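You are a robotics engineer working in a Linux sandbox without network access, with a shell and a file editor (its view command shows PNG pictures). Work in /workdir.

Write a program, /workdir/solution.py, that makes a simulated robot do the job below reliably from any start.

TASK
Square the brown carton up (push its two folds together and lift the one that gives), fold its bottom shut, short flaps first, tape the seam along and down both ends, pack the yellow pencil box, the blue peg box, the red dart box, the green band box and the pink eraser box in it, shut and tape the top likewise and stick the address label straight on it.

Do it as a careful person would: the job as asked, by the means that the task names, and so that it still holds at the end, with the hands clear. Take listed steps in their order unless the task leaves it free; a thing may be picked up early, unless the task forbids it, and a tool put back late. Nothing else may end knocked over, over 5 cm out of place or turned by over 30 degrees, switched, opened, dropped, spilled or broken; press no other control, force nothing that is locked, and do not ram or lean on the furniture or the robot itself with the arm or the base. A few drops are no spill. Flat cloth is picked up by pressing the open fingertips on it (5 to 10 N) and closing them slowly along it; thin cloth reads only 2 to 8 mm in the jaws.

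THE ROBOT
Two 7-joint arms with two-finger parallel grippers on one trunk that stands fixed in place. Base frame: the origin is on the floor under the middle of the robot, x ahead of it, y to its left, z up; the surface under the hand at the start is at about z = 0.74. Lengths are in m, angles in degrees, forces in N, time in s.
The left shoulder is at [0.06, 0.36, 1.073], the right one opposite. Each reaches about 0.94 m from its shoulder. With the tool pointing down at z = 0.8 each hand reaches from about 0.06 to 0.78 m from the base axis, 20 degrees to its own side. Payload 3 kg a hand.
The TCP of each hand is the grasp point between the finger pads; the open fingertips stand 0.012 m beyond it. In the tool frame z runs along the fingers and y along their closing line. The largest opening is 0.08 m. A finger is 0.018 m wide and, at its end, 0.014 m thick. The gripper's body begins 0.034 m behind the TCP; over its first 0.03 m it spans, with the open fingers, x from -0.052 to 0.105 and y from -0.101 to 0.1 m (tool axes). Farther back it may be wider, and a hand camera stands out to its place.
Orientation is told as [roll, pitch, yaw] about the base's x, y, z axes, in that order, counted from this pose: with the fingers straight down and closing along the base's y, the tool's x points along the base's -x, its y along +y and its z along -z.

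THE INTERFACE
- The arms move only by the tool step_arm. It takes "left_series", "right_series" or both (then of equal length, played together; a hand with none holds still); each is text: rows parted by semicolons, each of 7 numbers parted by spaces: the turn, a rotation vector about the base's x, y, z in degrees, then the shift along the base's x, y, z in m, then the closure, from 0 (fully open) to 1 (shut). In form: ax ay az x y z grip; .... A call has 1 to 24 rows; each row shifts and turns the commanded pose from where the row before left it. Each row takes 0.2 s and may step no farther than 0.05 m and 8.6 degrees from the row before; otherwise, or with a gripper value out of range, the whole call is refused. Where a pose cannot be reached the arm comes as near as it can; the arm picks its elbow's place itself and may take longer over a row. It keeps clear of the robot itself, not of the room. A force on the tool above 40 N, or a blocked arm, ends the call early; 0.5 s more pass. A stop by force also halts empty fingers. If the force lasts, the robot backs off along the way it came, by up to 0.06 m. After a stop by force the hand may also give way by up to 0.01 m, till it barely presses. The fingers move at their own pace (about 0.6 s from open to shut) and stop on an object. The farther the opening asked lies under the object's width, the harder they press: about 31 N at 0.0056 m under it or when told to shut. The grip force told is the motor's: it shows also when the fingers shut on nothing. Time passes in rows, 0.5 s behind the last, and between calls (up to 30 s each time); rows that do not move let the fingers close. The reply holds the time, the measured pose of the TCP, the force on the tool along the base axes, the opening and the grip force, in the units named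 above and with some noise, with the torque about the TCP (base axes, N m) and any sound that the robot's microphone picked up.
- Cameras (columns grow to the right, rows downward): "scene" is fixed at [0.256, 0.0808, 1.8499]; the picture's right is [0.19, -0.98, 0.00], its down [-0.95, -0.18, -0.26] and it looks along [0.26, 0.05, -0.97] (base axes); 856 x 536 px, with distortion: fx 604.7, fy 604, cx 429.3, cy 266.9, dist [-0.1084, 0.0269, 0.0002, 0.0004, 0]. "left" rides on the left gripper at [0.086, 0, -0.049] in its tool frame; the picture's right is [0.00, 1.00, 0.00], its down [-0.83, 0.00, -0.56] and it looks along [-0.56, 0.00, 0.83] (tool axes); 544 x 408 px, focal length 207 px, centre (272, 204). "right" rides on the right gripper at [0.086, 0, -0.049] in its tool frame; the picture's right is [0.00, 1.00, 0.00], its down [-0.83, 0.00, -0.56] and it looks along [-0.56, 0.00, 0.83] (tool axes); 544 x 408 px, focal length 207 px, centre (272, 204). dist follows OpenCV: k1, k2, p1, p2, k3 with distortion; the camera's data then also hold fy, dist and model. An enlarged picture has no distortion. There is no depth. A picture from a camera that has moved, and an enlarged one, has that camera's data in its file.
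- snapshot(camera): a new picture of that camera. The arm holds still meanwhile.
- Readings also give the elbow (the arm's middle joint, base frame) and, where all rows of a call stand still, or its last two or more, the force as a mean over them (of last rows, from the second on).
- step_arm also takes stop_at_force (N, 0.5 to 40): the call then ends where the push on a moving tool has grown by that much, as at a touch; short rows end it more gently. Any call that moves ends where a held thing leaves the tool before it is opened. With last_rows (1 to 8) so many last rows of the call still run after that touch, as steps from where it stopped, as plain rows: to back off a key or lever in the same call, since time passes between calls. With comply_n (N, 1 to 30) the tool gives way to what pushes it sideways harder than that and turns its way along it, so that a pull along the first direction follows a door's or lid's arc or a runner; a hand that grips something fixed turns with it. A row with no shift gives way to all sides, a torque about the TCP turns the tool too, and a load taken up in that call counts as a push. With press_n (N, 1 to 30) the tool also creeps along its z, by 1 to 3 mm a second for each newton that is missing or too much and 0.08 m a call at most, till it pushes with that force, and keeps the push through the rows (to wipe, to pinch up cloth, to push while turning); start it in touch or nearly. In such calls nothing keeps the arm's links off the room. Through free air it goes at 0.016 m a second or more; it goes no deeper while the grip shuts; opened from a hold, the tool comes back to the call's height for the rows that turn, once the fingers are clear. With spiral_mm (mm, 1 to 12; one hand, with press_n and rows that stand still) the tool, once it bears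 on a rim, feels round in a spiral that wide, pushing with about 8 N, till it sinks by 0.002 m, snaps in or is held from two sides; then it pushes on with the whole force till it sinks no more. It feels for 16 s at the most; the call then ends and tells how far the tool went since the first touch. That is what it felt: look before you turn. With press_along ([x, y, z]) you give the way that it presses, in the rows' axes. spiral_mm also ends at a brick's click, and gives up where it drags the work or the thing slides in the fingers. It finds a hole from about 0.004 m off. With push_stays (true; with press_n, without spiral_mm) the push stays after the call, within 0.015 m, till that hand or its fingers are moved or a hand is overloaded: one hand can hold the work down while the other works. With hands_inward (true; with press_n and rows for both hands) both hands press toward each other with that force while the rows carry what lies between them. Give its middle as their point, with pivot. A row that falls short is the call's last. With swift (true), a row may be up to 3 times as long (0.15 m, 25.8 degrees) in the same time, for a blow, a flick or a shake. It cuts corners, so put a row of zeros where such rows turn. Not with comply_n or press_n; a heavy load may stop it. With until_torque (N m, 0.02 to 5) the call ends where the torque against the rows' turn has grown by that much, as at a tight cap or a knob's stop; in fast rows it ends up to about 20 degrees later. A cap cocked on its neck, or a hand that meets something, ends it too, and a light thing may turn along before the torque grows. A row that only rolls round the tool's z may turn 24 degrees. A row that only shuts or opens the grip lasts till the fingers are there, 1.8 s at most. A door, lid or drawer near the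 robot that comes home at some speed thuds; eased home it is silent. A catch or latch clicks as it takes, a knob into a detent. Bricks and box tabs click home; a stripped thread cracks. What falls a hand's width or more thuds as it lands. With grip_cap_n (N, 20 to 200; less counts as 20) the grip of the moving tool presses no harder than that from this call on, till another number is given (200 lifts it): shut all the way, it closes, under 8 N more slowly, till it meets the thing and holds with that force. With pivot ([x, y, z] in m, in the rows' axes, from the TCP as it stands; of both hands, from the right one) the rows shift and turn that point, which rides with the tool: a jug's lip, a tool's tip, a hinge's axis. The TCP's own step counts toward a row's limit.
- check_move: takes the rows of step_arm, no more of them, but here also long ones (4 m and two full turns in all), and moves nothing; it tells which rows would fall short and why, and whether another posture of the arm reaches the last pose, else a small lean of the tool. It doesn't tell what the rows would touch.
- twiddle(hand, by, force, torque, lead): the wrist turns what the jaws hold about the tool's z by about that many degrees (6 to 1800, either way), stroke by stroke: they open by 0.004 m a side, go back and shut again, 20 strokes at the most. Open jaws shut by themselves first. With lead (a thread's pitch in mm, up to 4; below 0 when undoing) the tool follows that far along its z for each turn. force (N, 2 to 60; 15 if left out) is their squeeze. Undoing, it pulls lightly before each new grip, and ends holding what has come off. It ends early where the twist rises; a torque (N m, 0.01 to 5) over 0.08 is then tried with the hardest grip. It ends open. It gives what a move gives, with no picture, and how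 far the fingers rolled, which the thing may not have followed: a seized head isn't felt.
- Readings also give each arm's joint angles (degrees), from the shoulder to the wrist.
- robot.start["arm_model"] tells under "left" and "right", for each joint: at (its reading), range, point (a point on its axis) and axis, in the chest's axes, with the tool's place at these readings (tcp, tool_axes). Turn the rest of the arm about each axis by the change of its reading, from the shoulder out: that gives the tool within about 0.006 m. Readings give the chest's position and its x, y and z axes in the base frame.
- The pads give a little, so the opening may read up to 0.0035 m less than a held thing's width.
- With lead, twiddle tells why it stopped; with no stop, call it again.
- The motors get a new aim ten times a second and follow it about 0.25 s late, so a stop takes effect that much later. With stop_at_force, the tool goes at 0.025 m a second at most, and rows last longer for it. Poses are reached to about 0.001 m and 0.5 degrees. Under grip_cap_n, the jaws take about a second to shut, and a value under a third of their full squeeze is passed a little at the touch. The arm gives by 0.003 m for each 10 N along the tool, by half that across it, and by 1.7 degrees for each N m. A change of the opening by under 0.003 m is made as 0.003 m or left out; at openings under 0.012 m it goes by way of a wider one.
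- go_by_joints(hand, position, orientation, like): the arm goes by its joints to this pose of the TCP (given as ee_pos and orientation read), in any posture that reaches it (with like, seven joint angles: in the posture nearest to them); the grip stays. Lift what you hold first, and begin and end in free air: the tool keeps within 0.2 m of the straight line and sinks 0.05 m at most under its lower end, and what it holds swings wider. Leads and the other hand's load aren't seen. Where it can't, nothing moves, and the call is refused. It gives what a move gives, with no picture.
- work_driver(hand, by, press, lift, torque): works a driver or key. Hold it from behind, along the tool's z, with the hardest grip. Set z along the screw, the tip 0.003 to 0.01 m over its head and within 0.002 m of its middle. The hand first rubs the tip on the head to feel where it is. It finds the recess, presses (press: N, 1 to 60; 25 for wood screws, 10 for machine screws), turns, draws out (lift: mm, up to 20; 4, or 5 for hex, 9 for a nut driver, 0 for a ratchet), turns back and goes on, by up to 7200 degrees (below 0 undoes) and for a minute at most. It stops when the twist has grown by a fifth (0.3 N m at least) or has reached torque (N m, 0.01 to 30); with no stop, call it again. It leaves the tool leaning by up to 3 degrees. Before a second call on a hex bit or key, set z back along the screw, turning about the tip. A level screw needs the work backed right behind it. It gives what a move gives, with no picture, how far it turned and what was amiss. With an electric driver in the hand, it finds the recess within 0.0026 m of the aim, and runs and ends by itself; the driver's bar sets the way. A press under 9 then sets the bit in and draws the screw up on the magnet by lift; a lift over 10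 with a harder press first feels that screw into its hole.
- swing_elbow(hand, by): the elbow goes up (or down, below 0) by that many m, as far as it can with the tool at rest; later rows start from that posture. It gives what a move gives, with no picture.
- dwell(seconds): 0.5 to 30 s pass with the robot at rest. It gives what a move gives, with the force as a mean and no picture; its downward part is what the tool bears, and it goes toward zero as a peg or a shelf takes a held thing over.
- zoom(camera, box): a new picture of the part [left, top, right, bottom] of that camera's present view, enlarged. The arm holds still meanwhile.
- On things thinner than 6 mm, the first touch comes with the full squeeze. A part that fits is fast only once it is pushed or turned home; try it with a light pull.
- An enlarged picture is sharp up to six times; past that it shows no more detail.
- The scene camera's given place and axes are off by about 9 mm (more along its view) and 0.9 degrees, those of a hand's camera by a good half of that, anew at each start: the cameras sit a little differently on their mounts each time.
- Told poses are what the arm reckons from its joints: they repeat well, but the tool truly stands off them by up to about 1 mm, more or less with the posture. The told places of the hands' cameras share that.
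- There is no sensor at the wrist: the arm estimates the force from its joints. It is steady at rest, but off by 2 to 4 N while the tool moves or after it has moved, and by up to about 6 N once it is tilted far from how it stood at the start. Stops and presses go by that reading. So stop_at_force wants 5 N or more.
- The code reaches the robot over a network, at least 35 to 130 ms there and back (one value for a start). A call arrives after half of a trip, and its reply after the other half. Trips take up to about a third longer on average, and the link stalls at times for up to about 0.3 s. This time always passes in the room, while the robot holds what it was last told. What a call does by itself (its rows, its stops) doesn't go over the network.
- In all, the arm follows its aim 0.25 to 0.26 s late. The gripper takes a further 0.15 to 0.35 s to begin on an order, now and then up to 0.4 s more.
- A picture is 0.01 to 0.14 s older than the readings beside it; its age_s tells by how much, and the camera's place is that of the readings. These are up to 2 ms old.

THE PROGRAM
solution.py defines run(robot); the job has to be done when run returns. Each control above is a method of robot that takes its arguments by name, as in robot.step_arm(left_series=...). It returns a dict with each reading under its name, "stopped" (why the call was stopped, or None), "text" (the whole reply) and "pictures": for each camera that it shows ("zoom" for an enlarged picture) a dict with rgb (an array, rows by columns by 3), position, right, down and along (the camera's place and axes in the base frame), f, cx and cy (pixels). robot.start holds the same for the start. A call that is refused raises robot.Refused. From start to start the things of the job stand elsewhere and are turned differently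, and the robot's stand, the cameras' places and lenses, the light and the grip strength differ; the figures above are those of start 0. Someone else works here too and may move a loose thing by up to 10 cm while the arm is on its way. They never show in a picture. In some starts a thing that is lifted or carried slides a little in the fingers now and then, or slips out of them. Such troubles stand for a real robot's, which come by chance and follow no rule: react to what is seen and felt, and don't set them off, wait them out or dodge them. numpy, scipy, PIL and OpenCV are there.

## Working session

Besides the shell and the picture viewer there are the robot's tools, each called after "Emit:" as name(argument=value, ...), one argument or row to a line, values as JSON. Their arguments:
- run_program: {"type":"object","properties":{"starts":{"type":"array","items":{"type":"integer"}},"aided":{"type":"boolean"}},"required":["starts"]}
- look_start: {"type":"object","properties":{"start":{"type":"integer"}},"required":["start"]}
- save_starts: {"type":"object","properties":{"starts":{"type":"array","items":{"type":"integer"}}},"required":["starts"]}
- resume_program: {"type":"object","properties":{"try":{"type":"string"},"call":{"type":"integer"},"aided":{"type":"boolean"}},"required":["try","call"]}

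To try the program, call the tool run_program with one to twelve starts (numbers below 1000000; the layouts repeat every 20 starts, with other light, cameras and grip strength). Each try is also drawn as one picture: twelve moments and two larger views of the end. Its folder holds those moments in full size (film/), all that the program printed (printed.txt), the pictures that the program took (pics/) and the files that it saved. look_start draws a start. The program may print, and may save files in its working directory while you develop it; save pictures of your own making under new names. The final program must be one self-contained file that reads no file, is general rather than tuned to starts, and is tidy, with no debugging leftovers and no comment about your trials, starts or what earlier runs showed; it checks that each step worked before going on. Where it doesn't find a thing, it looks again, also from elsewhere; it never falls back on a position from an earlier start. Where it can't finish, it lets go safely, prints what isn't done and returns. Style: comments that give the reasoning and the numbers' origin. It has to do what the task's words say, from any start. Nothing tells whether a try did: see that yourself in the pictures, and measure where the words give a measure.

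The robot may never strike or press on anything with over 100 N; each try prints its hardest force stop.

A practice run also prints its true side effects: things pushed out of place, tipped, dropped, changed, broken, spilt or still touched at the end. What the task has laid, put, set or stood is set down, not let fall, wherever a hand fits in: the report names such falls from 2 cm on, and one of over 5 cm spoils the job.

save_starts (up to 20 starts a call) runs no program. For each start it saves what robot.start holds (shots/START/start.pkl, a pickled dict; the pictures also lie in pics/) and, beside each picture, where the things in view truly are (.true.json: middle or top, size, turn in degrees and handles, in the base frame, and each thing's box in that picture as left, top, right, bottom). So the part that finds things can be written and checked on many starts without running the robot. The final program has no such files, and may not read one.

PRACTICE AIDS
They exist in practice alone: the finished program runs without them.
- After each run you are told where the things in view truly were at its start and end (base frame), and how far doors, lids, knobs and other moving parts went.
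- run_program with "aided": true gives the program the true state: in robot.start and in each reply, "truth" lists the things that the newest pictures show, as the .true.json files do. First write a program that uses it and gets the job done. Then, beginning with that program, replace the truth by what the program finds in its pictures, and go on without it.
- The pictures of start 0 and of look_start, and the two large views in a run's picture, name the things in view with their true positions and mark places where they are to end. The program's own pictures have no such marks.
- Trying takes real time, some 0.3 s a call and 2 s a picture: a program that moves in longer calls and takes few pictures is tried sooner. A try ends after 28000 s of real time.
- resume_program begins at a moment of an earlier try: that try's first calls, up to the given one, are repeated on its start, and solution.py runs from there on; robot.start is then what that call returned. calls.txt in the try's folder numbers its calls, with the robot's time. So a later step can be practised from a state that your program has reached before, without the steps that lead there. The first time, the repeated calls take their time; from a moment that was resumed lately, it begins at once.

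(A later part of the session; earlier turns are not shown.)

```bash
cd /workdir; cat dev/core.py dev/motion.py dev/things.py
```

```text
import math

import cv2
import numpy as np
from scipy.optimize import least_squares
from scipy.spatial.transform import Rotation

# ---------------------------------------------------------------- geometry

X, Y, Z = np.eye(3)
DOWN = np.diag([-1.0, 1.0, -1.0])  # tool axes at roll = pitch = yaw = 0
TABLE = 0.74


def vec(*values):
    return np.array(values, float)


def unit(v):
    return np.asarray(v, float) / np.linalg.norm(v)


def sin(degrees):
    return np.sin(np.radians(degrees))


def cos(degrees):
    return np.cos(np.radians(degrees))


def heading(degrees):
    return vec(cos(degrees), sin(degrees), 0)


def wrap(degrees, period=360):
    return (degrees + period / 2) % period - period / 2


def rot(axis, degrees):
    return Rotation.from_rotvec(unit(axis) * np.radians(degrees)).as_matrix()


def turn_between(a, b):
    """Rotation vector (degrees, base axes) that takes the axes a to the axes b."""
    return Rotation.from_matrix(b @ np.swapaxes(a, -1, -2)).as_rotvec(degrees=True)


def tool_axes(z, x):
    """Tool axes with the fingers along z and the camera on the side of x."""
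    z = unit(z)
    x = unit(x - z * (x @ z))
    return np.c_[x, np.cross(z, x), z]


def grid(xs, ys, zs):
    return np.array([(x, y, z) for x in xs for y in ys for z in zs], float)


def split(start, goal, step, turn):
    """Poses after start up to goal, in equal steps of at most step m and turn degrees."""
    w = turn_between(start[1], goal[1])
    n = max(1, math.ceil(max(np.linalg.norm(goal[0] - start[0]) / step, np.linalg.norm(w) / turn) - 1e-6))
    return n, lambda f: (start[0] + (goal[0] - start[0]) * f,
                         Rotation.from_rotvec(w * f, degrees=True).as_matrix() @ start[1])


class Failed(Exception):
    """A step did not work; the text says what was seen or felt."""


class NoWay(Failed):
    """No clear way leads to a pose; nothing has moved."""


class Lost(Failed):
    """What a hand carried has slipped out of it."""


# ---------------------------------------------------------------- arm model
# step_arm keeps the arms off each other but not off the room, and the room's wall runs
# close by the left shoulder. So the program carries a model of the arms and chooses, before
# each stretch of work, a posture from which that stretch stays clear of everything.

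# Link lengths and ranges are those of robot.start["arm_model"] with all joints turned to zero.
JOINT_LOW = vec(-164, -99, -164, 6, -164, -33, -209)
JOINT_HIGH = vec(164, 99, 164, 174, 164, 179, 119)
UPPER_ARM, FOREARM, WRIST = vec(0.0825, 0, 0.316), vec(-0.0825, 0, 0.384), vec(-0.088, 0, 0.207)

# Balls (x, y, z, radius) that fill the right arm's outline, link by link; the left arm is its
# mirror image. Each list is told from the joint that carries it, the last from the TCP.
LINK_BALLS = [np.array(balls) for balls in (
    [(0, 0.06, 0, 0.062), (0, -0.06, 0, 0.062), (0, 0, -0.1, 0.062)],
    [(0, 0, 0.1, 0.062), (0, 0, 0.16, 0.06), (0, 0, 0.22, 0.06)],
    [(0, 0.068, 0, 0.056), (0, 0, 0, 0.056), (0, -0.068, 0, 0.056), (-0.05, 0, -0.04, 0.055)],
    [(-0.05, 0, 0.04, 0.055), (-0.0825, 0, 0.1, 0.06), (-0.0825, 0, 0.16, 0.06)],
    [(0, 0.04, -0.18, 0.05), (0, 0.075, -0.13, 0.035), (0, 0.09, -0.08, 0.033), (0, 0.075, 0, 0.055)],
    [(0, 0, 0, 0.052), (-0.045, 0, 0, 0.05), (-0.088, 0, -0.035, 0.048), (-0.088, 0, 0.01, 0.048)],
    [(0, y, z, 0.024) for y in (-0.08, -0.04, 0, 0.04, 0.08) for z in (-0.056, -0.085)]
    + [(0.092, 0, -0.066, 0.026), (-0.04, 0, -0.063, 0.02), (0, 0, -0.125, 0.046), (0, 0, -0.16, 0.046),
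       (0, 0, -0.005, 0.017)])]
SHOULDER_BALLS = 6  # so many of them make up the shoulder and the upper arm,
ARM_BALLS = 21  # and so many the arm without its hand


def about(axis, degrees):
    """Stack of rotations about the y (1) or z (2) axis."""
    c, s = cos(degrees), sin(degrees)
    m = np.zeros(np.shape(c) + (3, 3))
    i, j = (axis + 1) % 3, (axis + 2) % 3
    m[..., axis, axis], m[..., i, i], m[..., j, j], m[..., j, i], m[..., i, j] = 1, c, c, s, -s
    return m


def joint_margin(q):
    return np.minimum(q - JOINT_LOW, JOINT_HIGH - q).min(-1)


class Arm:
    """One arm: its model, the pose it was last told and what it carries."""

    def __init__(self, name, chest):
        self.name = name
        self.sign = 1 if name == "right" else -1
        self.shoulder = chest + vec(0.06, -0.36 * self.sign, 0)
        self.load = np.zeros((0, 4))  # balls round what the hand holds, in tool axes
        self.held = 0.0  # the width of that thing
        self.pose = self.grip = None  # as last told
        self.joints = self.measured = self.force = self.moment = self.width = self.squeeze = None  # as last read

    def carry(self, balls=()):
        """Note what the hand holds from now on; with no balls, that it is empty."""
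        self.load = np.reshape(balls, (-1, 4))
        self.held = self.width if len(self.load) else 0.0

    def links(self, q):
        """Origin and axes of each link, for any stack of postures."""
        axes, R = [], np.eye(3)
        for i in range(7):
            R = R @ (about(1, q[..., i]) if i % 2 else about(2, self.sign * q[..., i]))
            axes.append(R)
        shoulder = self.shoulder + np.zeros(q.shape[:-1] + (3,))
        elbow = shoulder + axes[2] @ UPPER_ARM
        wrist = elbow + axes[3] @ FOREARM
        return [shoulder, shoulder, elbow, elbow, wrist, wrist, wrist + axes[5] @ WRIST], axes

    def balls(self, q):
        """Centres and radii of the balls round the arm and its load."""
        sets = [b * vec(1, self.sign, 1, 1) for b in LINK_BALLS]
        sets[-1] = np.r_[sets[-1], self.load]
        centres = [o[..., None, :] + b[:, :3] @ np.swapaxes(R, -1, -2) for o, R, b in zip(*self.links(q), sets)]
        return np.concatenate(centres, -2), np.concatenate(sets)[:, 3]

    def postures(self, pose):
        """All postures that reach a pose, in closed form, for every second degree of the last joint."""
        q7 = np.arange(JOINT_LOW[6], JOINT_HIGH[6], 2.0)
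        hand = pose[1] @ about(2, -self.sign * q7)
        reach = pose[0] - self.shoulder - hand @ WRIST
        upper, fore = np.linalg.norm(UPPER_ARM), np.linalg.norm(FOREARM)
        with np.errstate(invalid="ignore"):  # out of reach gives NaN, which the last line drops
            q4 = np.degrees(np.arccos(((reach ** 2).sum(1) - upper ** 2 - fore ** 2) / (2 * upper * fore))
                            + np.arcsin(UPPER_ARM[0] / upper) - np.arcsin(FOREARM[0] / fore))
            a, b = about(1, -q4) @ UPPER_ARM + FOREARM, np.einsum("nji,nj->ni", hand, reach)
            roll = np.degrees(np.arcsin(-b[:, 1] / a[:, 0]))
            found = []
            for q5 in (roll, 180 - roll):
                q6 = np.degrees(np.arctan2(a[:, 0] * cos(q5), a[:, 2]) - np.arctan2(b[:, 0], b[:, 2]))
                m = hand @ np.swapaxes(about(1, q4) @ about(2, q5) @ about(1, q6), 1, 2)
                for k in (1, -1):
                    q1, q2, q3 = np.degrees([np.arctan2(k * m[:, 1, 2], k * m[:, 0, 2]), k * np.arccos(m[:, 2, 2]),
                                             np.arctan2(k * m[:, 2, 1], -k * m[:, 2, 0])])
                    found.append(np.c_[wrap(np.c_[self.sign * q1, q2, self.sign * q3, q4, self.sign * q5, q6]), q7])
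            found = np.concatenate(found)
            return found[joint_margin(found) > 0]

    def follow(self, q, poses):
        """Postures along a path of rows, which the arm follows with the least turning of its joints."""
        path = [q]
        for start, goal in zip(poses, poses[1:]):
            n, at = split(start, goal, 0.04, 8)
            for k in range(1, n + 1):
                p, R = at(k / n)
                for _ in range(2):
                    origins, axes = self.links(q)
                    spin = np.stack([A[..., 1] if i % 2 else self.sign * A[..., 2] for i, A in enumerate(axes)], -2)
                    lever = origins[6][..., None, :] - np.stack(origins[:1] * 3 + origins[3:], -2)
                    J = np.concatenate([np.cross(spin, lever), spin], -1)
                    error = np.concatenate([p - origins[6], np.radians(turn_between(axes[6], R))], -1)
                    gain = np.linalg.solve(np.swapaxes(J, -1, -2) @ J + 1e-5 * np.eye(6), error[..., None])
                    q = q + np.degrees(J @ gain)[..., 0]
                path.append(q)
        return np.stack(path, -2)


# ---------------------------------------------------------------- moving


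def gap(a, b):
    """Least distance between two sets of balls, for each posture of the first."""
    apart = np.linalg.norm(a[0][..., :, None, :] - b[0], axis=-1)
    return (apart - a[1][:, None] - b[1]).min((-1, -2))


class Mover:
    """The robot's controls in terms of poses (TCP, tool axes), with the checks that they lack."""

    def __init__(self, robot):
        self.robot = robot
        reading = robot.dwell(seconds=0.5)
        self.left, self.right = (Arm(name, np.array(reading["chest position"])) for name in ("left", "right"))
        self.arms = (self.left, self.right)
        self.sounds = []
        self.wall = 0.51  # y of the room's wall: just beside the left shoulder till it has been seen
        self.leaflet = 0.62  # x of the leaflet's foot, likewise at its nearest
        self.blocks = {}  # things that stand in the way, as (lowest corner, highest corner)
        self.read(reading)
        for arm in self.arms:
            arm.pose = arm.measured
            arm.grip = 1.0 if arm.squeeze > 5 else float(np.clip(1 - arm.width / 0.08, 0, 1))

    def read(self, reply):
        for arm in self.arms:
            turn = Rotation.from_euler("xyz", reply[arm.name + "_orientation"], degrees=True)
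            arm.measured = (np.array(reply[arm.name + "_ee_pos"]), turn.as_matrix() @ DOWN)
            arm.joints = np.array(reply[arm.name + "_joint angles"])
            arm.force = np.array(reply[arm.name + "_ft_force"])
            arm.moment = np.array(reply[arm.name + "_moment"])
            arm.width, arm.squeeze = reply[arm.name + "_width"], reply[arm.name + "_gripper_force"]
        for line in reply["text"].split("\n"):
            if line.startswith("heard"):
                self.sounds += line.split(":", 1)[1].replace(",", " ").split()
        return reply

    def other(self, arm):
        return self.right if arm is self.left else self.left

    def check(self, stopped, moved=()):
        """After a call: raise what went wrong in it."""
        if stopped:
            for arm in moved:
                arm.pose = arm.measured
        for arm in self.arms:
            if arm.width < arm.held / 2 - 0.002 or arm in moved and "left the tool" in (stopped or ""):
                arm.carry()
                raise Lost(f"what the {arm.name} hand held has slipped out of it")
        if stopped:
            raise Failed("the arm was stopped: " + stopped)

    def wait(self, seconds=0.5):
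        self.check(self.read(self.robot.dwell(seconds=seconds))["stopped"])

    def rows(self, ways, step=0.045, turn=8.0):
        """Take one hand, or both in step, through poses (TCP, axes[, closure]), by so many m and degrees a row."""
        ways = {arm: [way] if isinstance(way, tuple) else way for arm, way in ways.items()}
        lines = {arm: [] for arm in ways}
        for i in range(len(next(iter(ways.values())))):
            legs = {arm: split(lines[arm][-1] if i else arm.pose, way[i], step, turn) for arm, way in ways.items()}
            n = max(leg[0] for leg in legs.values())
            for arm, way in ways.items():
                grip = way[i][2] if len(way[i]) > 2 else lines[arm][-1][2] if i else arm.grip
                lines[arm] += [(*legs[arm][1](k / n), grip) for k in range(1, n + 1)]
        self.audit(lines)  # DEV
        for first in range(0, len(next(iter(lines.values()))), 24):
            series = {}
            for arm, line in lines.items():
                text = []
                for p, R, arm.grip in line[first:first + 24]:
                    text.append(" ".join(f"{v:.6f}" for v in (*turn_between(arm.pose[1], R), *(p - arm.pose[0]), arm.grip)))
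                    arm.pose = (p, R)
                series[arm.name + "_series"] = "; ".join(text)
            self.check(self.read(self.robot.step_arm(**series))["stopped"], lines)

    def line(self, arm, poses, **options):
        self.rows({arm: poses}, **options)

    def shift(self, arm, by, **options):
        self.line(arm, (arm.pose[0] + by, arm.pose[1]), **options)

    def jaws(self, arm, opening):
        """Set the opening (m) and wait for the fingers."""
        self.line(arm, (*arm.pose, 1 - opening / 0.08))
        self.wait()

    def off_leaflet(self, points):
        """Distance from the leaflet, a sheet of 0.297 m that leans back by 27 degrees."""
        x, z = points[..., 0], points[..., 2] - TABLE
        return np.maximum(cos(27) * (self.leaflet - x) + sin(27) * z, z - 0.297 * cos(27))

    def room(self, arm, q, in_transit, against=None):
        """Clearance of postures, 1 being ample and 0 a touch or a joint at its end.

        At work the hand is meant to be near things, so then only the arm is kept off them.
        against gives postures of the other arm, where it will not stay as it is.
        """
        centres, radii = arm.balls(q)
        x, y, z = np.moveaxis(centres, -1, 0)
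        free = self.off_leaflet(centres)
        free = np.minimum(free, z - TABLE - 0.08)  # the label feeder is the tallest of the low things
        free = np.minimum(free, x + 0.2)  # what stands behind the robot is never seen
        for low, high in self.blocks.values():
            free = np.minimum(free, np.linalg.norm(np.clip(centres, low, high) - centres, axis=-1))
        free = (free - radii)[..., :None if in_transit else ARM_BALLS].min(-1)
        own = np.linalg.norm(centres[..., ARM_BALLS - 4:, None, :] - centres[..., None, :SHOULDER_BALLS, :], axis=-1)
        own = (own - radii[ARM_BALLS - 4:, None] - radii[:SHOULDER_BALLS]).min((-1, -2))
        other = self.other(arm)
        apart = np.min([gap((centres, radii), other.balls(p)) for p in ([other.joints] if against is None else against)], 0)
        # Nearer than about 0.02 m to itself the robot swings an elbow away, on the left into the wall.
        return np.stack([joint_margin(q) / 20, (self.wall - (y + radii).max(-1)) / 0.025, free / 0.03,
                         (own - 0.015) / 0.04, (apart - 0.02) / 0.04])

    def is_clear(self, arm, postures):
        """Whether the straight way in joint space through postures is free. Its ends may lie near things."""
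        if min(map(joint_margin, postures[1:])) < 2:
            return False
        way = np.concatenate([np.linspace(a, b, 4 + int(np.abs(b - a).max() / 5)) for a, b in zip(postures, postures[1:])])
        tcp = arm.links(way)[0][6]
        gone = np.r_[0, np.cumsum(np.linalg.norm(np.diff(tcp, axis=0), axis=1))]
        room = self.room(arm, way, True)[1:]
        needed = np.minimum(0.4, np.minimum(room[:, :1] + gone / 0.15, room[:, -1:] + (gone[-1] - gone) / 0.15))
        return (room > needed - 0.1).all() and tcp[:, 2].min() > min(tcp[0, 2], tcp[-1, 2]) - 0.03

    def choose(self, arm, poses, against=None):
        """Postures for the first pose, ranked by the clearance on the rows through the others."""
        q = arm.postures(poses[0])
        q = q[(np.abs(q[:, 0]) < 100) & (np.abs(q[:, 2]) < 130)]  # upper arm neither behind the back nor wrung
        if not len(q):
            return q, q[:, 0]
        q = q[::max(1, len(q) // 70)]
        path = arm.follow(q, poses)
        keep = np.unique(np.linspace(0, path.shape[1] - 1, 12).round().astype(int))
        clear = np.minimum(self.room(arm, path[:, keep], False, against).min((0, 2)), joint_margin(path).min(1) / 20)
        # A joint that whirls on a short row tells of a singular posture, where the model can't be trusted.
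        clear = np.minimum(clear, (32 - np.abs(np.diff(path, axis=1)).max((1, 2), initial=0)) / 16)
        order = np.argsort(np.abs(q - arm.joints).sum(1) / 2000 + np.abs(q[:, 2]) / 300 - np.minimum(clear, 1))
        return q[order], clear[order]

    def reach(self, arm, poses, against=None):
        """Go through free air to the first pose, in a posture that suits the rows through the others."""
        poses = [poses] if isinstance(poses, tuple) else poses
        options, clear = self.choose(arm, poses, against)
        goals = options[clear > max(0, clear.max(initial=0) - 0.35)][:6]
        self.plan_note(arm, options, clear, poses, against)  # DEV
        for _ in range(3):
            ways = self.ways(arm, goals, poses[0])
            way = next((w for w in ways if self.is_clear(arm, [arm.joints] + w)), None)
            if way is None:
                break
            try:
                for q in way:
                    self.swing(arm, q)
                return
            except self.robot.Refused as refusal:
                print("  !refused", refusal, np.round(arm.joints), np.round(q))  # DEV
                goals = goals[np.abs(goals - way[-1]).max(1) > 10]
        raise NoWay(f"the {arm.name} arm finds no clear way to {np.round(poses[0][0], 2)}")

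    def swing(self, arm, goal):
        """Go straight in joint space, in pieces so nearly straight for the tool that go_by_joints keeps to them."""
        start = arm.joints
        origins, axes = arm.links(start + (goal - start) * np.linspace(0, 1, 9)[:, None])
        tcp, R = origins[6], axes[6][-1]
        if np.linalg.norm(tcp - np.linspace(tcp[0], tcp[-1], 9), axis=1).max() < 0.12 and \
                tcp[:, 2].min() > min(tcp[0, 2], tcp[-1, 2]) - 0.03 and np.abs(goal - start).max() < 150:
            angles = Rotation.from_matrix(R @ DOWN).as_euler("xyz", degrees=True)
            try:
                reply = self.read(self.robot.go_by_joints(
                    hand=arm.name, position=tcp[-1].tolist(), orientation=angles.tolist(), like=goal.tolist()))
            except self.robot.Refused:  # it refuses wide turns of a loaded hand, but not their halves
                if np.abs(goal - start).max() < 25:
                    raise
            else:
                arm.pose = (tcp[-1], R)
                self.way_note(arm, goal)  # DEV
                return self.check(reply["stopped"], [arm])
        self.swing(arm, (start + goal) / 2)
        self.swing(arm, goal)

    def ways(self, arm, goals, pose):
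        """Ways to the goal postures: straight first, then over higher poses, then by wider and wider detours."""
        yield from ([q] for q in goals)
        for rise in (0.06, 0.12, 0.2):
            above_start = arm.follow(arm.joints, [arm.pose, (arm.pose[0] + rise * Z, arm.pose[1])])[-1]
            for q in goals:
                above_goal = arm.follow(q, [pose, (pose[0] + rise * Z, pose[1])])[-1]
                yield from ([above_goal, q], [above_start, q], [above_start, above_goal, q])
        chance = np.random.default_rng(0)
        for spread in np.linspace(8, 50, 120):
            for q in goals[:3]:
                ends = [arm.follow(p, [at, (at[0] + 0.05 * Z, at[1])])[-1] for p, at in ((arm.joints, arm.pose), (q, pose))]
                yield [ends[0], np.mean(ends, 0) + chance.normal(0, spread, 7), ends[1], q]


# ---------------------------------------------------------------- the things of the job
# Sizes are those of this carton, these boxes, this gun and this label, in m.

LONG, SHORT, CARD, FLAP = 0.2, 0.14, 0.0035, 0.07  # walls from crease to crease, thickness, flaps
SHORT_CREASE, LONG_CREASE = 0.042, 0.0455  # the flaps' creases, from the middle of the walls
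RIM = LONG_CREASE + FLAP  # from there to the edge of an unfolded flap
LID = LONG_CREASE + CARD  # and to the face of a shut end
BOXES = {  # length, width, height; and the place in the carton, along the seam toward the robot
    "yellow pencil box": ((0.094, 0.046, 0.020), -0.045),
    "blue peg box": ((0.080, 0.044, 0.032), 0.003),
    "red dart box": ((0.090, 0.034, 0.022), 0.048),
    "green band box": ((0.054, 0.046, 0.034), -0.043),
    "pink eraser box": ((0.050, 0.040, 0.026), 0.045),
}
TRAY_RIM = TABLE + 0.012
LABEL_LENGTH, LABEL_WIDTH = 0.114, 0.076
FEEDER_WIDTH, FEEDER_TOP, FEEDER_SETBACK = 0.12, TABLE + 0.075, 0.026  # its middle lies behind the label's
# The gun is told from its roller: along the handle toward the head, across it toward the roll.
GUN_GRIP = (-0.174, 0.034)  # as near to its middle of mass as the handle goes
GUN_HANDLE = 0.022  # its thickness between the jaws
GUN_MIDDLE = TABLE + 0.028  # height of the handle's middle where it lies on its side
GUN_BALLS = [(0, 0, 0.03), (-0.04, 0.02, 0.03), (-0.104, 0.059, 0.058), (-0.23, 0.034, 0.02), (-0.275, 0.034, 0.02)]
# The wrist leans toward the head by 8 degrees, which keeps its joints off their ends while taping.
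GUN_IN_HAND = (rot(Y, -8) @ vec(GUN_GRIP[0], -GUN_GRIP[1], 0), rot(Y, -8))  # roller and axes, in tool axes


class Carton:
    """The opened carton: lying on a short wall with the end in work toward the robot, or standing with it up.

    u points to that end, s along the long walls (toward the robot, or down), n across them to the
    right, and m along the short walls, skew degrees off n. flaps[end, side] holds the folds: end 0
    is the one in work, and the sides are those toward s, -s, n and -n.
    """

    def __init__(self, x, y, yaw, skew, lying, flaps):
        self.x, self.y, self.yaw, self.skew, self.lying = x, y, yaw, skew, lying
        self.flaps = np.array(flaps, float)
        self.depth = LID - CARD / 2 if self.flaps[1].min() > 80 else RIM  # to the other end
        if lying:
            self.u = -heading(yaw)
            self.m = np.cross(Z, self.u)
            self.s = self.m * sin(skew) - Z * cos(skew)
            self.n = np.cross(self.u, self.s)
            self.centre = vec(x, y, TABLE + CARD + LONG / 2 * cos(skew))
        else:
            self.u, self.s = Z, -heading(yaw)
            self.n = np.cross(Z, self.s)
            self.m = self.n * cos(skew) + self.s * sin(skew)
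            self.centre = vec(x, y, TABLE + self.depth)
        self.axes = np.c_[self.s, self.n, self.u]
        self.top = self.centre + self.u * LID

    def but(self, **changes):
        return Carton(**{**{k: getattr(self, k) for k in ("x", "y", "yaw", "skew", "lying", "flaps")}, **changes})

    def folded(self, sides, degrees):
        flaps = self.flaps.copy()
        flaps[0, sides] = degrees
        return self.but(flaps=flaps)

    def wall(self, side):
        """Middle of a wall's inner face, the way along it, its inward normal, its length and its flaps' crease."""
        k = 1 - 2 * (side % 2)
        if side < 2:
            return self.centre + k * self.s * LONG / 2, self.m, -k * np.cross(self.m, self.u), SHORT, SHORT_CREASE
        return self.centre + k * self.m * SHORT / 2, self.s, -k * self.n, LONG, LONG_CREASE

    def corners(self):
        reach = LID if self.flaps[0].min() > 80 else RIM
        box = grid((-LONG / 2 - CARD, LONG / 2 + CARD), (-SHORT / 2 - CARD, SHORT / 2 + CARD), (-self.depth, reach))
        return self.centre + box @ np.array([self.s, self.m, self.u])
```

```bash
cd /workdir; sed -n 1,340p dev/job.py
```

```text
# ---------------------------------------------------------------- the job

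TIP = vec(0, 0, 0.012)  # the fingertips, in tool axes,
TIP_EDGE = vec(0.009, 0, 0.012)  # and their edge on the camera's side
OPEN, SHUT = 0.0, 1.0
WORK_Y = 0.05  # here both arms reach all round the carton, between the tray and the gun


def closure(opening):
    return float(np.clip(1 - opening / 0.08, 0, 1))


def leaning(outward, degrees, camera):
    """Tool axes of a hand that points down, its wrist leaning toward outward."""
    return tool_axes(-outward * sin(degrees) - Z * cos(degrees), camera)


def lowest_tip(R):
    """From the TCP to the lowest corner of the shut fingertips."""
    corners = grid((-0.009, 0.009), (-0.014, 0.014), (0.012,)) @ R.T
    return corners[corners[:, 2].argmin()]


def raised(pose, by):
    return (pose[0] + by * Z if np.isscalar(by) else pose[0] + by, *pose[1:])


def flap_edge(carton, side, along, degrees, radius=FLAP):
    """Point on the outer face of a flap that is folded in by degrees, radius from its crease.

    At the flap's edge it lies up to 0.002 m deep in the card: a fingertip that presses so on
    the edge leads the flap by friction, and keeps the light carton from sliding away.
    """
    middle, way, inward, _, crease = carton.wall(side)
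    if radius == FLAP:
        radius -= min(0.002, 0.0012 * cos(degrees) / max(sin(degrees), 0.01))
    return (middle + way * along + Z * crease + radius * (inward * sin(degrees) + Z * cos(degrees))
            + CARD * (Z * sin(degrees) - inward * cos(degrees)))


def tumble(before, after, clearance, steps):
    """Rigid moves (a function of a pose each) that turn the carton over, just clear of the table."""
    (c0, axes0, corners), (c1, axes1) = before, after
    moves = []
    for f in np.linspace(0, 1, steps):
        Q = Rotation.from_rotvec(turn_between(axes0, axes1) * f, degrees=True).as_matrix()
        c = c0 + (c1 - c0) * f
        c[2] = TABLE - ((corners - c0) @ Q.T)[:, 2].min() + clearance * min(1, 4 * f, 4 * (1 - f) + 0.1)
        moves.append(lambda pose, c=c, Q=Q: (c + Q @ (pose[0] - c0), Q @ pose[1], *pose[2:]))
    return moves


class Job(Mover):
    """The steps of the job. Each looks where its things are now, acts, and checks the outcome."""

    def __init__(self, robot):
        super().__init__(robot)
        self.eyes = Eyes(robot)
        self.carton = self.work_x = self.feeder = None
        self.gun_home = self.gun_in_hand = self.handle_at_grasp = None
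        self.strength = 20.0  # the right hand's squeeze in N: a weak one, till it has been read
        self.seen = {}  # where each thing was last seen

    # -------- looking

    def park(self, arm):
        """Out of the other hand's way, high over its own side of the table."""
        spot = vec(0.45, -0.42 if arm is self.right else 0.32, 1.08)
        if np.linalg.norm(arm.pose[0] - spot) > 0.02:
            self.reach(arm, (spot, tool_axes(-Z, -X + 0.5 * arm.sign * Y)))

    def view(self, arm, point, side, slant, distance, size):
        """A picture of what lies round point, from that distance, slant degrees off the vertical toward side."""
        # The fingers hide what lies over 55 degrees off the tool's axis; 25 is the middle of the rest.
        R = leaning(side, slant - 25, side)
        self.reach(arm, (point + distance * (side * sin(slant) + Z * cos(slant)) - R @ CAMERA_PLACE, R))
        return self.eyes.look(arm, point, size)

    def search(self, arm, name, find, size, distance, facing=0):
        """Find a thing where it was last seen, else from higher up and from other sides."""
        spot = self.seen[name]
        for more, turn in ((0, 0), (0.1, 0), (0.1, -60 * arm.sign), (0.1, 60 * arm.sign), (0.2, 0)):
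            side = -heading(facing + turn)
            try:
                found = find(self.view(arm, spot, side, 20, distance + more, size + 4 * more))
                if found is not None and (more or np.linalg.norm((found[0] - spot)[:2]) > size / 5):
                    found = find(self.view(arm, found[0], side, 20, distance, size))
            except NoWay:
                continue
            if found is not None:
                self.seen[name] = found[0]
                return found
        raise Failed(f"the {name} is not to be seen")

    def keep(self, carton):
        self.carton = carton
        corners = carton.corners()
        self.blocks["carton"] = (corners.min(0), corners.max(0))
        return carton

    def see_carton(self, arm, side=None, slant=25):
        """Measure the carton, which is expected to be as self.carton says."""
        expected = self.keep(self.carton)
        top = vec(expected.x, expected.y, expected.corners()[:, 2].max() - 0.04)
        if side is None:
            side = arm.sign * expected.n
        for turn, more in ((0, 0), (35 * arm.sign, 0.04), (-35 * arm.sign, 0.08)):
            try:
                found = self.eyes.carton(self.view(arm, top, rot(Z, turn) @ side, slant, 0.25 + more, 0.44 + 2 * more),
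                                         expected)
            except NoWay:
                continue
            if found is not None:
                return self.keep(found)
        raise Failed("the carton is not to be seen as it should stand")

    def survey(self):
        """Three pictures with each hand, well turned against each other: they tell how its camera sits."""
        views = []
        for arm in (self.right, self.left):
            out = -arm.sign * Y
            for spot, lean, by, camera in ((vec(0.40, 0, 1.10) + out * 0.12, X, 12, -X),
                                           (vec(0.50, 0, 1.02) + out * 0.14, out, 12, out - 0.5 * X),
                                           (vec(0.46, 0, 1.04) + out * 0.10, out, 10, -out - 0.5 * X)):
                self.reach(arm, (spot, leaning(lean, by, camera)))
                views.append(self.eyes.look(arm))
            if arm is self.right:
                self.park(arm)
        self.eyes.calibrate(views)
        self.wall, self.leaflet = self.eyes.bounds(views)
        self.seen, self.feeder = self.eyes.first_sight(views)

    # -------- squaring

    def align_flat(self):
        """Slide the flat carton square before the robot, with room for a finger at each fold."""
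        arm, goal = self.left, None
        for _ in range(7):
            middle, across = self.search(arm, "carton", self.eyes.flat, 0.55, 0.3)
            if goal is None:
                self.work_x = float(np.clip(middle[0], 0.47, 0.52))
                goal = vec(self.work_x, self.eyes.free_lane(self.seen, middle), middle[2])
            turn = wrap(90 - np.degrees(np.arctan2(across[1], across[0])), 180)
            if abs(turn) < 4 and np.linalg.norm(goal - middle) < 0.012:
                return middle, rot(Z, -turn) @ Y
            # Two fingertips 0.004 m deep (10 N) hold it better than the table does. They stand in line
            # with the creases, where it is equally thick under both.
            press, R = Z * (TABLE + 0.012 + TIP[2] - 0.004 - middle[2]), tool_axes(-Z, -Y)
            start, end = (middle + press, rot(Z, -turn) @ R, OPEN), (goal + press, R, OPEN)
            self.reach(arm, [raised(start, 0.08), start, end])
            self.line(arm, raised(start, 0.014))
            self.line(arm, start, step=0.006)
            self.show("drag", arm)  # DEV
            self.line(arm, [end, end], step=0.015, turn=5)
            self.show("dragged", arm)  # DEV
            self.shift(arm, Z * 0.08)
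            self.seen["carton"] = goal
        raise Failed("the flat carton does not slide into place")

    def square(self):
        """Push the folds together, lift the left one, and press the tube on past square.

        The creases spring back by about 55 degrees, so it is taken to their end, 135 degrees.
        """
        middle, e = self.align_flat()
        joint = vec(*(middle - e * (LONG - SHORT) / 2)[:2], TABLE)  # the crease that stays on the table

        def folds(opened, rise, push, lift=0.002):
            out = CARD * max(sin(rise), sin(opened - rise)) - push
            # The push opens the tube only if it bears close to the seam between the layers.
            left = joint + e * (LONG * cos(rise) + out) + Z * (LONG * sin(rise) + 0.0041 + lift)
            right = joint - e * (SHORT * cos(opened - rise) + out) + Z * (SHORT * sin(opened - rise) - 0.0028 + lift)
            Rl, Rr = leaning(e, max(10, opened / 2 - 15), -e), leaning(-e, max(0, opened / 2 - 15), e)
            return {self.left: (left - Rl @ TIP_EDGE, Rl, 0.3), self.right: (right - Rr @ TIP_EDGE, Rr, 0.3)}

        def through(*states, step=0.015):
            self.rows({arm: [state[arm] for state in states] for arm in self.arms}, step=step)

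        diamond = [folds(a, a / 2, 0) for a in np.linspace(32, 143, 26)[1:]]
        for arm in self.arms:
            self.reach(arm, [state[arm] for state in [folds(2, 0, -0.008, 0.08), folds(2, 0, 0, 0)] + diamond[::6]])
        through(folds(2, 0, -0.008, 0.012), step=0.04)
        through(folds(2, 0, -0.008, 0), step=0.006)
        through(folds(2, 0, 0.01, 0), step=0.006)  # the arms give: about 24 N
        self.show("push")  # DEV
        through(folds(10, 8, 0.01, 0), step=0.01)
        through(folds(16, 14, 0.002, 0), folds(24, 16, 0.001), folds(32, 18, 0), step=0.01)
        self.show("32")  # DEV
        through(*diamond)
        self.show("143")  # DEV
        # As the right hand gives way the tube opens out and leans over onto its short wall.
        self.shift(self.right, -e * 0.075, step=0.004)
        self.shift(self.left, e * 0.05, step=0.01)
        self.rows({arm: raised(arm.pose, Z * 0.08 - arm.sign * e * 0.07) for arm in self.arms})
        yaw = np.degrees(np.arctan2(-e[0], e[1]))
        self.keep(Carton(*(joint - e * 0.0235)[:2], yaw, 14, True, np.zeros((2, 4))))
        self.park(self.right)
        if abs(self.see_carton(self.left, -X, 50).skew) > 35:
            raise Failed("the carton has sprung back")

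    def stand_up(self, x):
        """Pinch the right long flap of the lying carton and stand it up with that end on top."""
        arm, carton = self.left, self.carton
        s, n, u = carton.axes.T
        # The fingers slant down by 35 degrees, so that the wrist can make the whole quarter turn.
        R = tool_axes(s * sin(35) - u * cos(35), -s * cos(35) - u * sin(35))
        pinch = (carton.wall(2)[0] + n * CARD / 2 + u * (RIM - 0.008) - s * 0.045, R)
        goal = carton.but(x=x, y=WORK_Y, yaw=carton.skew / 2 - 3, lying=False)
        way = [move(pinch) for move in
               tumble((carton.centre, carton.axes, carton.corners()), (goal.centre, goal.axes), 0.008, 16)]
        self.reach(arm, [raised(pinch, u * 0.06 + Z * 0.06), raised(pinch, u * 0.04)] + way[::3])
        self.line(arm, [(*raised(pinch, u * 0.04), closure(0.036)), pinch], step=0.02)
        self.jaws(arm, 0)
        self.show("pinch", arm)  # DEV
        if arm.width < 0.001:
            raise Failed("the fingers missed the flap")
        self.line(arm, way[1:], step=0.03)
        self.show("stood", arm)  # DEV
        self.jaws(arm, 0.03)
        self.shift(arm, Z * 0.06)
        self.keep(goal)
        self.see_carton(arm)

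    # -------- folding

    def fold_short_flaps(self):
        """Lead each short flap in by its edge, to 115 degrees: it springs back to about 55."""
        arm = self.left
        for side in (1, 0):
            for _ in range(3):
                carton = self.carton
                start = carton.flaps[0, side]
                if start > 45:
                    break
                inward, R = carton.wall(side)[2], tool_axes(-Z, -carton.n)

                def at(a):
                    if a <= 90:
                        return flap_edge(carton, side, -0.015, a) - inward * 0.004 - R @ TIP, R, SHUT
                    # Past level the tip's rear edge bears on the flap's face.
                    return flap_edge(carton, side, -0.015, a, FLAP - 0.018) + inward * 0.014 - R @ TIP, R, SHUT

                self.reach(arm, [raised(at(start), 0.04), at(start), at(115)])
                self.line(arm, raised(at(start), 0.012))
                self.line(arm, [at(start)] + [at(a) for a in (8, 16, 28, 40, 52, 65, 78, 90, 100, 108, 115)
                                              if a > start + 4], step=0.012)
                self.show("short", arm)  # DEV
                # Back along the arc: lifted straight, the tip would drag the carton.
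                self.line(arm, [at(a) for a in (100, 90, 75, 60, 45)] + [raised(at(45), 0.045)], step=0.02)
                self.keep(carton.folded(side, 55))
                self.see_carton(arm)
            else:
                raise Failed("a short flap does not stay folded")

    def fold_right_flap(self):
        """The long flaps jam on short ones that stand up, so the left hand holds those down meanwhile."""
        left, right, carton = self.left, self.right, self.carton
        n = carton.n
        hold = (carton.centre - n * 0.033 + Z * (SHORT_CREASE + 0.0135), leaning(-n, 5, -n), closure(0.07))
        R = leaning(n, 38, n)

        def at(a):
            if a <= 90 - 38:
                return flap_edge(carton, 2, -0.07, a) - R @ TIP, R, SHUT
            return flap_edge(carton, 2, -0.07, a, FLAP - 0.009 - 0.0012 * cos(a) / sin(a)) - R @ TIP_EDGE, R, SHUT

        self.reach(left, [raised(hold, 0.08), hold, raised(hold, 0.1), raised(hold, Z * 0.12 - n * 0.08)])
        self.line(left, raised(hold, 0.05))
        self.line(left, hold, step=0.01)
        self.show("held", left)  # DEV
        self.jaws(right, 0)
        self.reach(right, [raised(at(0), Z * 0.04 + n * 0.03), at(0), at(36)])
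        self.line(right, raised(at(0), 0.012))
        self.line(right, [at(a) for a in (0, 8, 16, 26, 36)], step=0.01)
        self.show("36")  # DEV
        self.line(left, [raised(hold, 0.1), raised(hold, Z * 0.12 - n * 0.08)])
        self.line(right, [at(a) for a in (48, 60, 75, 90)], step=0.012)
        self.show("90", right)  # DEV
        self.wait(2)  # the crease sets a little while it is held
        self.line(right, [at(a) for a in (75, 60, 48, 38)] + [raised(at(38), Z * 0.04 + n * 0.02)], step=0.02)
        self.shift(right, n * 0.15 + Z * 0.08)
        self.keep(carton.folded(2, 45).folded([0, 1], 85))

    def fold_left_flap(self):
        arm, carton = self.left, self.carton
        R = leaning(carton.s, 12, carton.s)

        def at(a):
            return flap_edge(carton, 3, 0.08, a) - carton.n * 0.004 - R @ TIP_EDGE, R, SHUT

        self.reach(arm, [raised(at(0), 0.05), at(0), at(90)])
        self.line(arm, raised(at(0), 0.012))
        self.line(arm, [at(a) for a in (0, 8, 16, 28, 40, 52, 65, 78, 90)], step=0.012)
        self.show("90", arm)  # DEV
        self.wait(2)
        self.line(arm, [at(a) for a in (75, 60, 48, 38)] + [raised(at(38), 0.02)], step=0.02)
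        self.shift(arm, Z * 0.05)
        self.keep(carton.folded(3, 45))

    def fold_shut(self):
        """Short flaps, long flaps, and the left hand stays on them at the near end."""
        arm = self.left
        self.fold_short_flaps()
        for side, fold in ((2, self.fold_right_flap), (3, self.fold_left_flap)):
            fold()
            if self.see_carton(arm).flaps[0, side] < 30:
                raise Failed("a long flap does not stay folded")
        carton = self.carton
        R = leaning(carton.s, 12, carton.s)
        hold = carton.top + carton.s * 0.08 - R @ TIP_EDGE
        # A fingertip on each flap's edge; the jaws shut as the edges come together.
        self.reach(arm, [(hold + Z * 0.1, R), (hold, R), (hold + Z * 0.06 - carton.n * 0.08, R)])
        self.line(arm, [(hold + Z * 0.1, R, 0.58), (hold + Z * 0.06, R)])
        self.line(arm, (hold + Z * 0.045, R), step=0.008)
        self.line(arm, [(hold + Z * z, R, grip) for z, grip in
                        ((0.04, 0.7), (0.035, 0.8), (0.028, 0.9), (0.02, SHUT), (-0.005, SHUT))], step=0.004)
        self.show("shut", arm)  # DEV
        self.keep(carton.folded([0, 1, 2, 3], 90))

    # -------- taping

    def off_feeder(self, pose):
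        """How far the hand's body keeps from the label feeder, seen from above."""
        middle, ahead = self.feeder
        body = pose[0] + grid((-0.022, 0.022), np.linspace(-0.102, 0.102, 21), (-0.034,)) @ pose[1].T - middle
        outside = np.abs(body @ np.c_[ahead, np.cross(Z, ahead)]) - FEEDER_WIDTH / 2
        return outside.max(1).min()

    def holding(self, roller, axes):
        """The right hand's pose that puts the gun's roller there; the axes have x toward its tail, y toward its roll."""
        R = axes @ self.gun_in_hand[1].T
        return roller - R @ self.gun_in_hand[0], R

    def tipped(self, roller, axes):
        """The hand's poses while the lying gun is tipped up about its nose, and then lifted.

        Held level, its weight (4 N, 0.065 m from the fingers) swings it round in a grip of under
        23 N. So it is tipped till its lever is short enough for the grip that this hand has.
```

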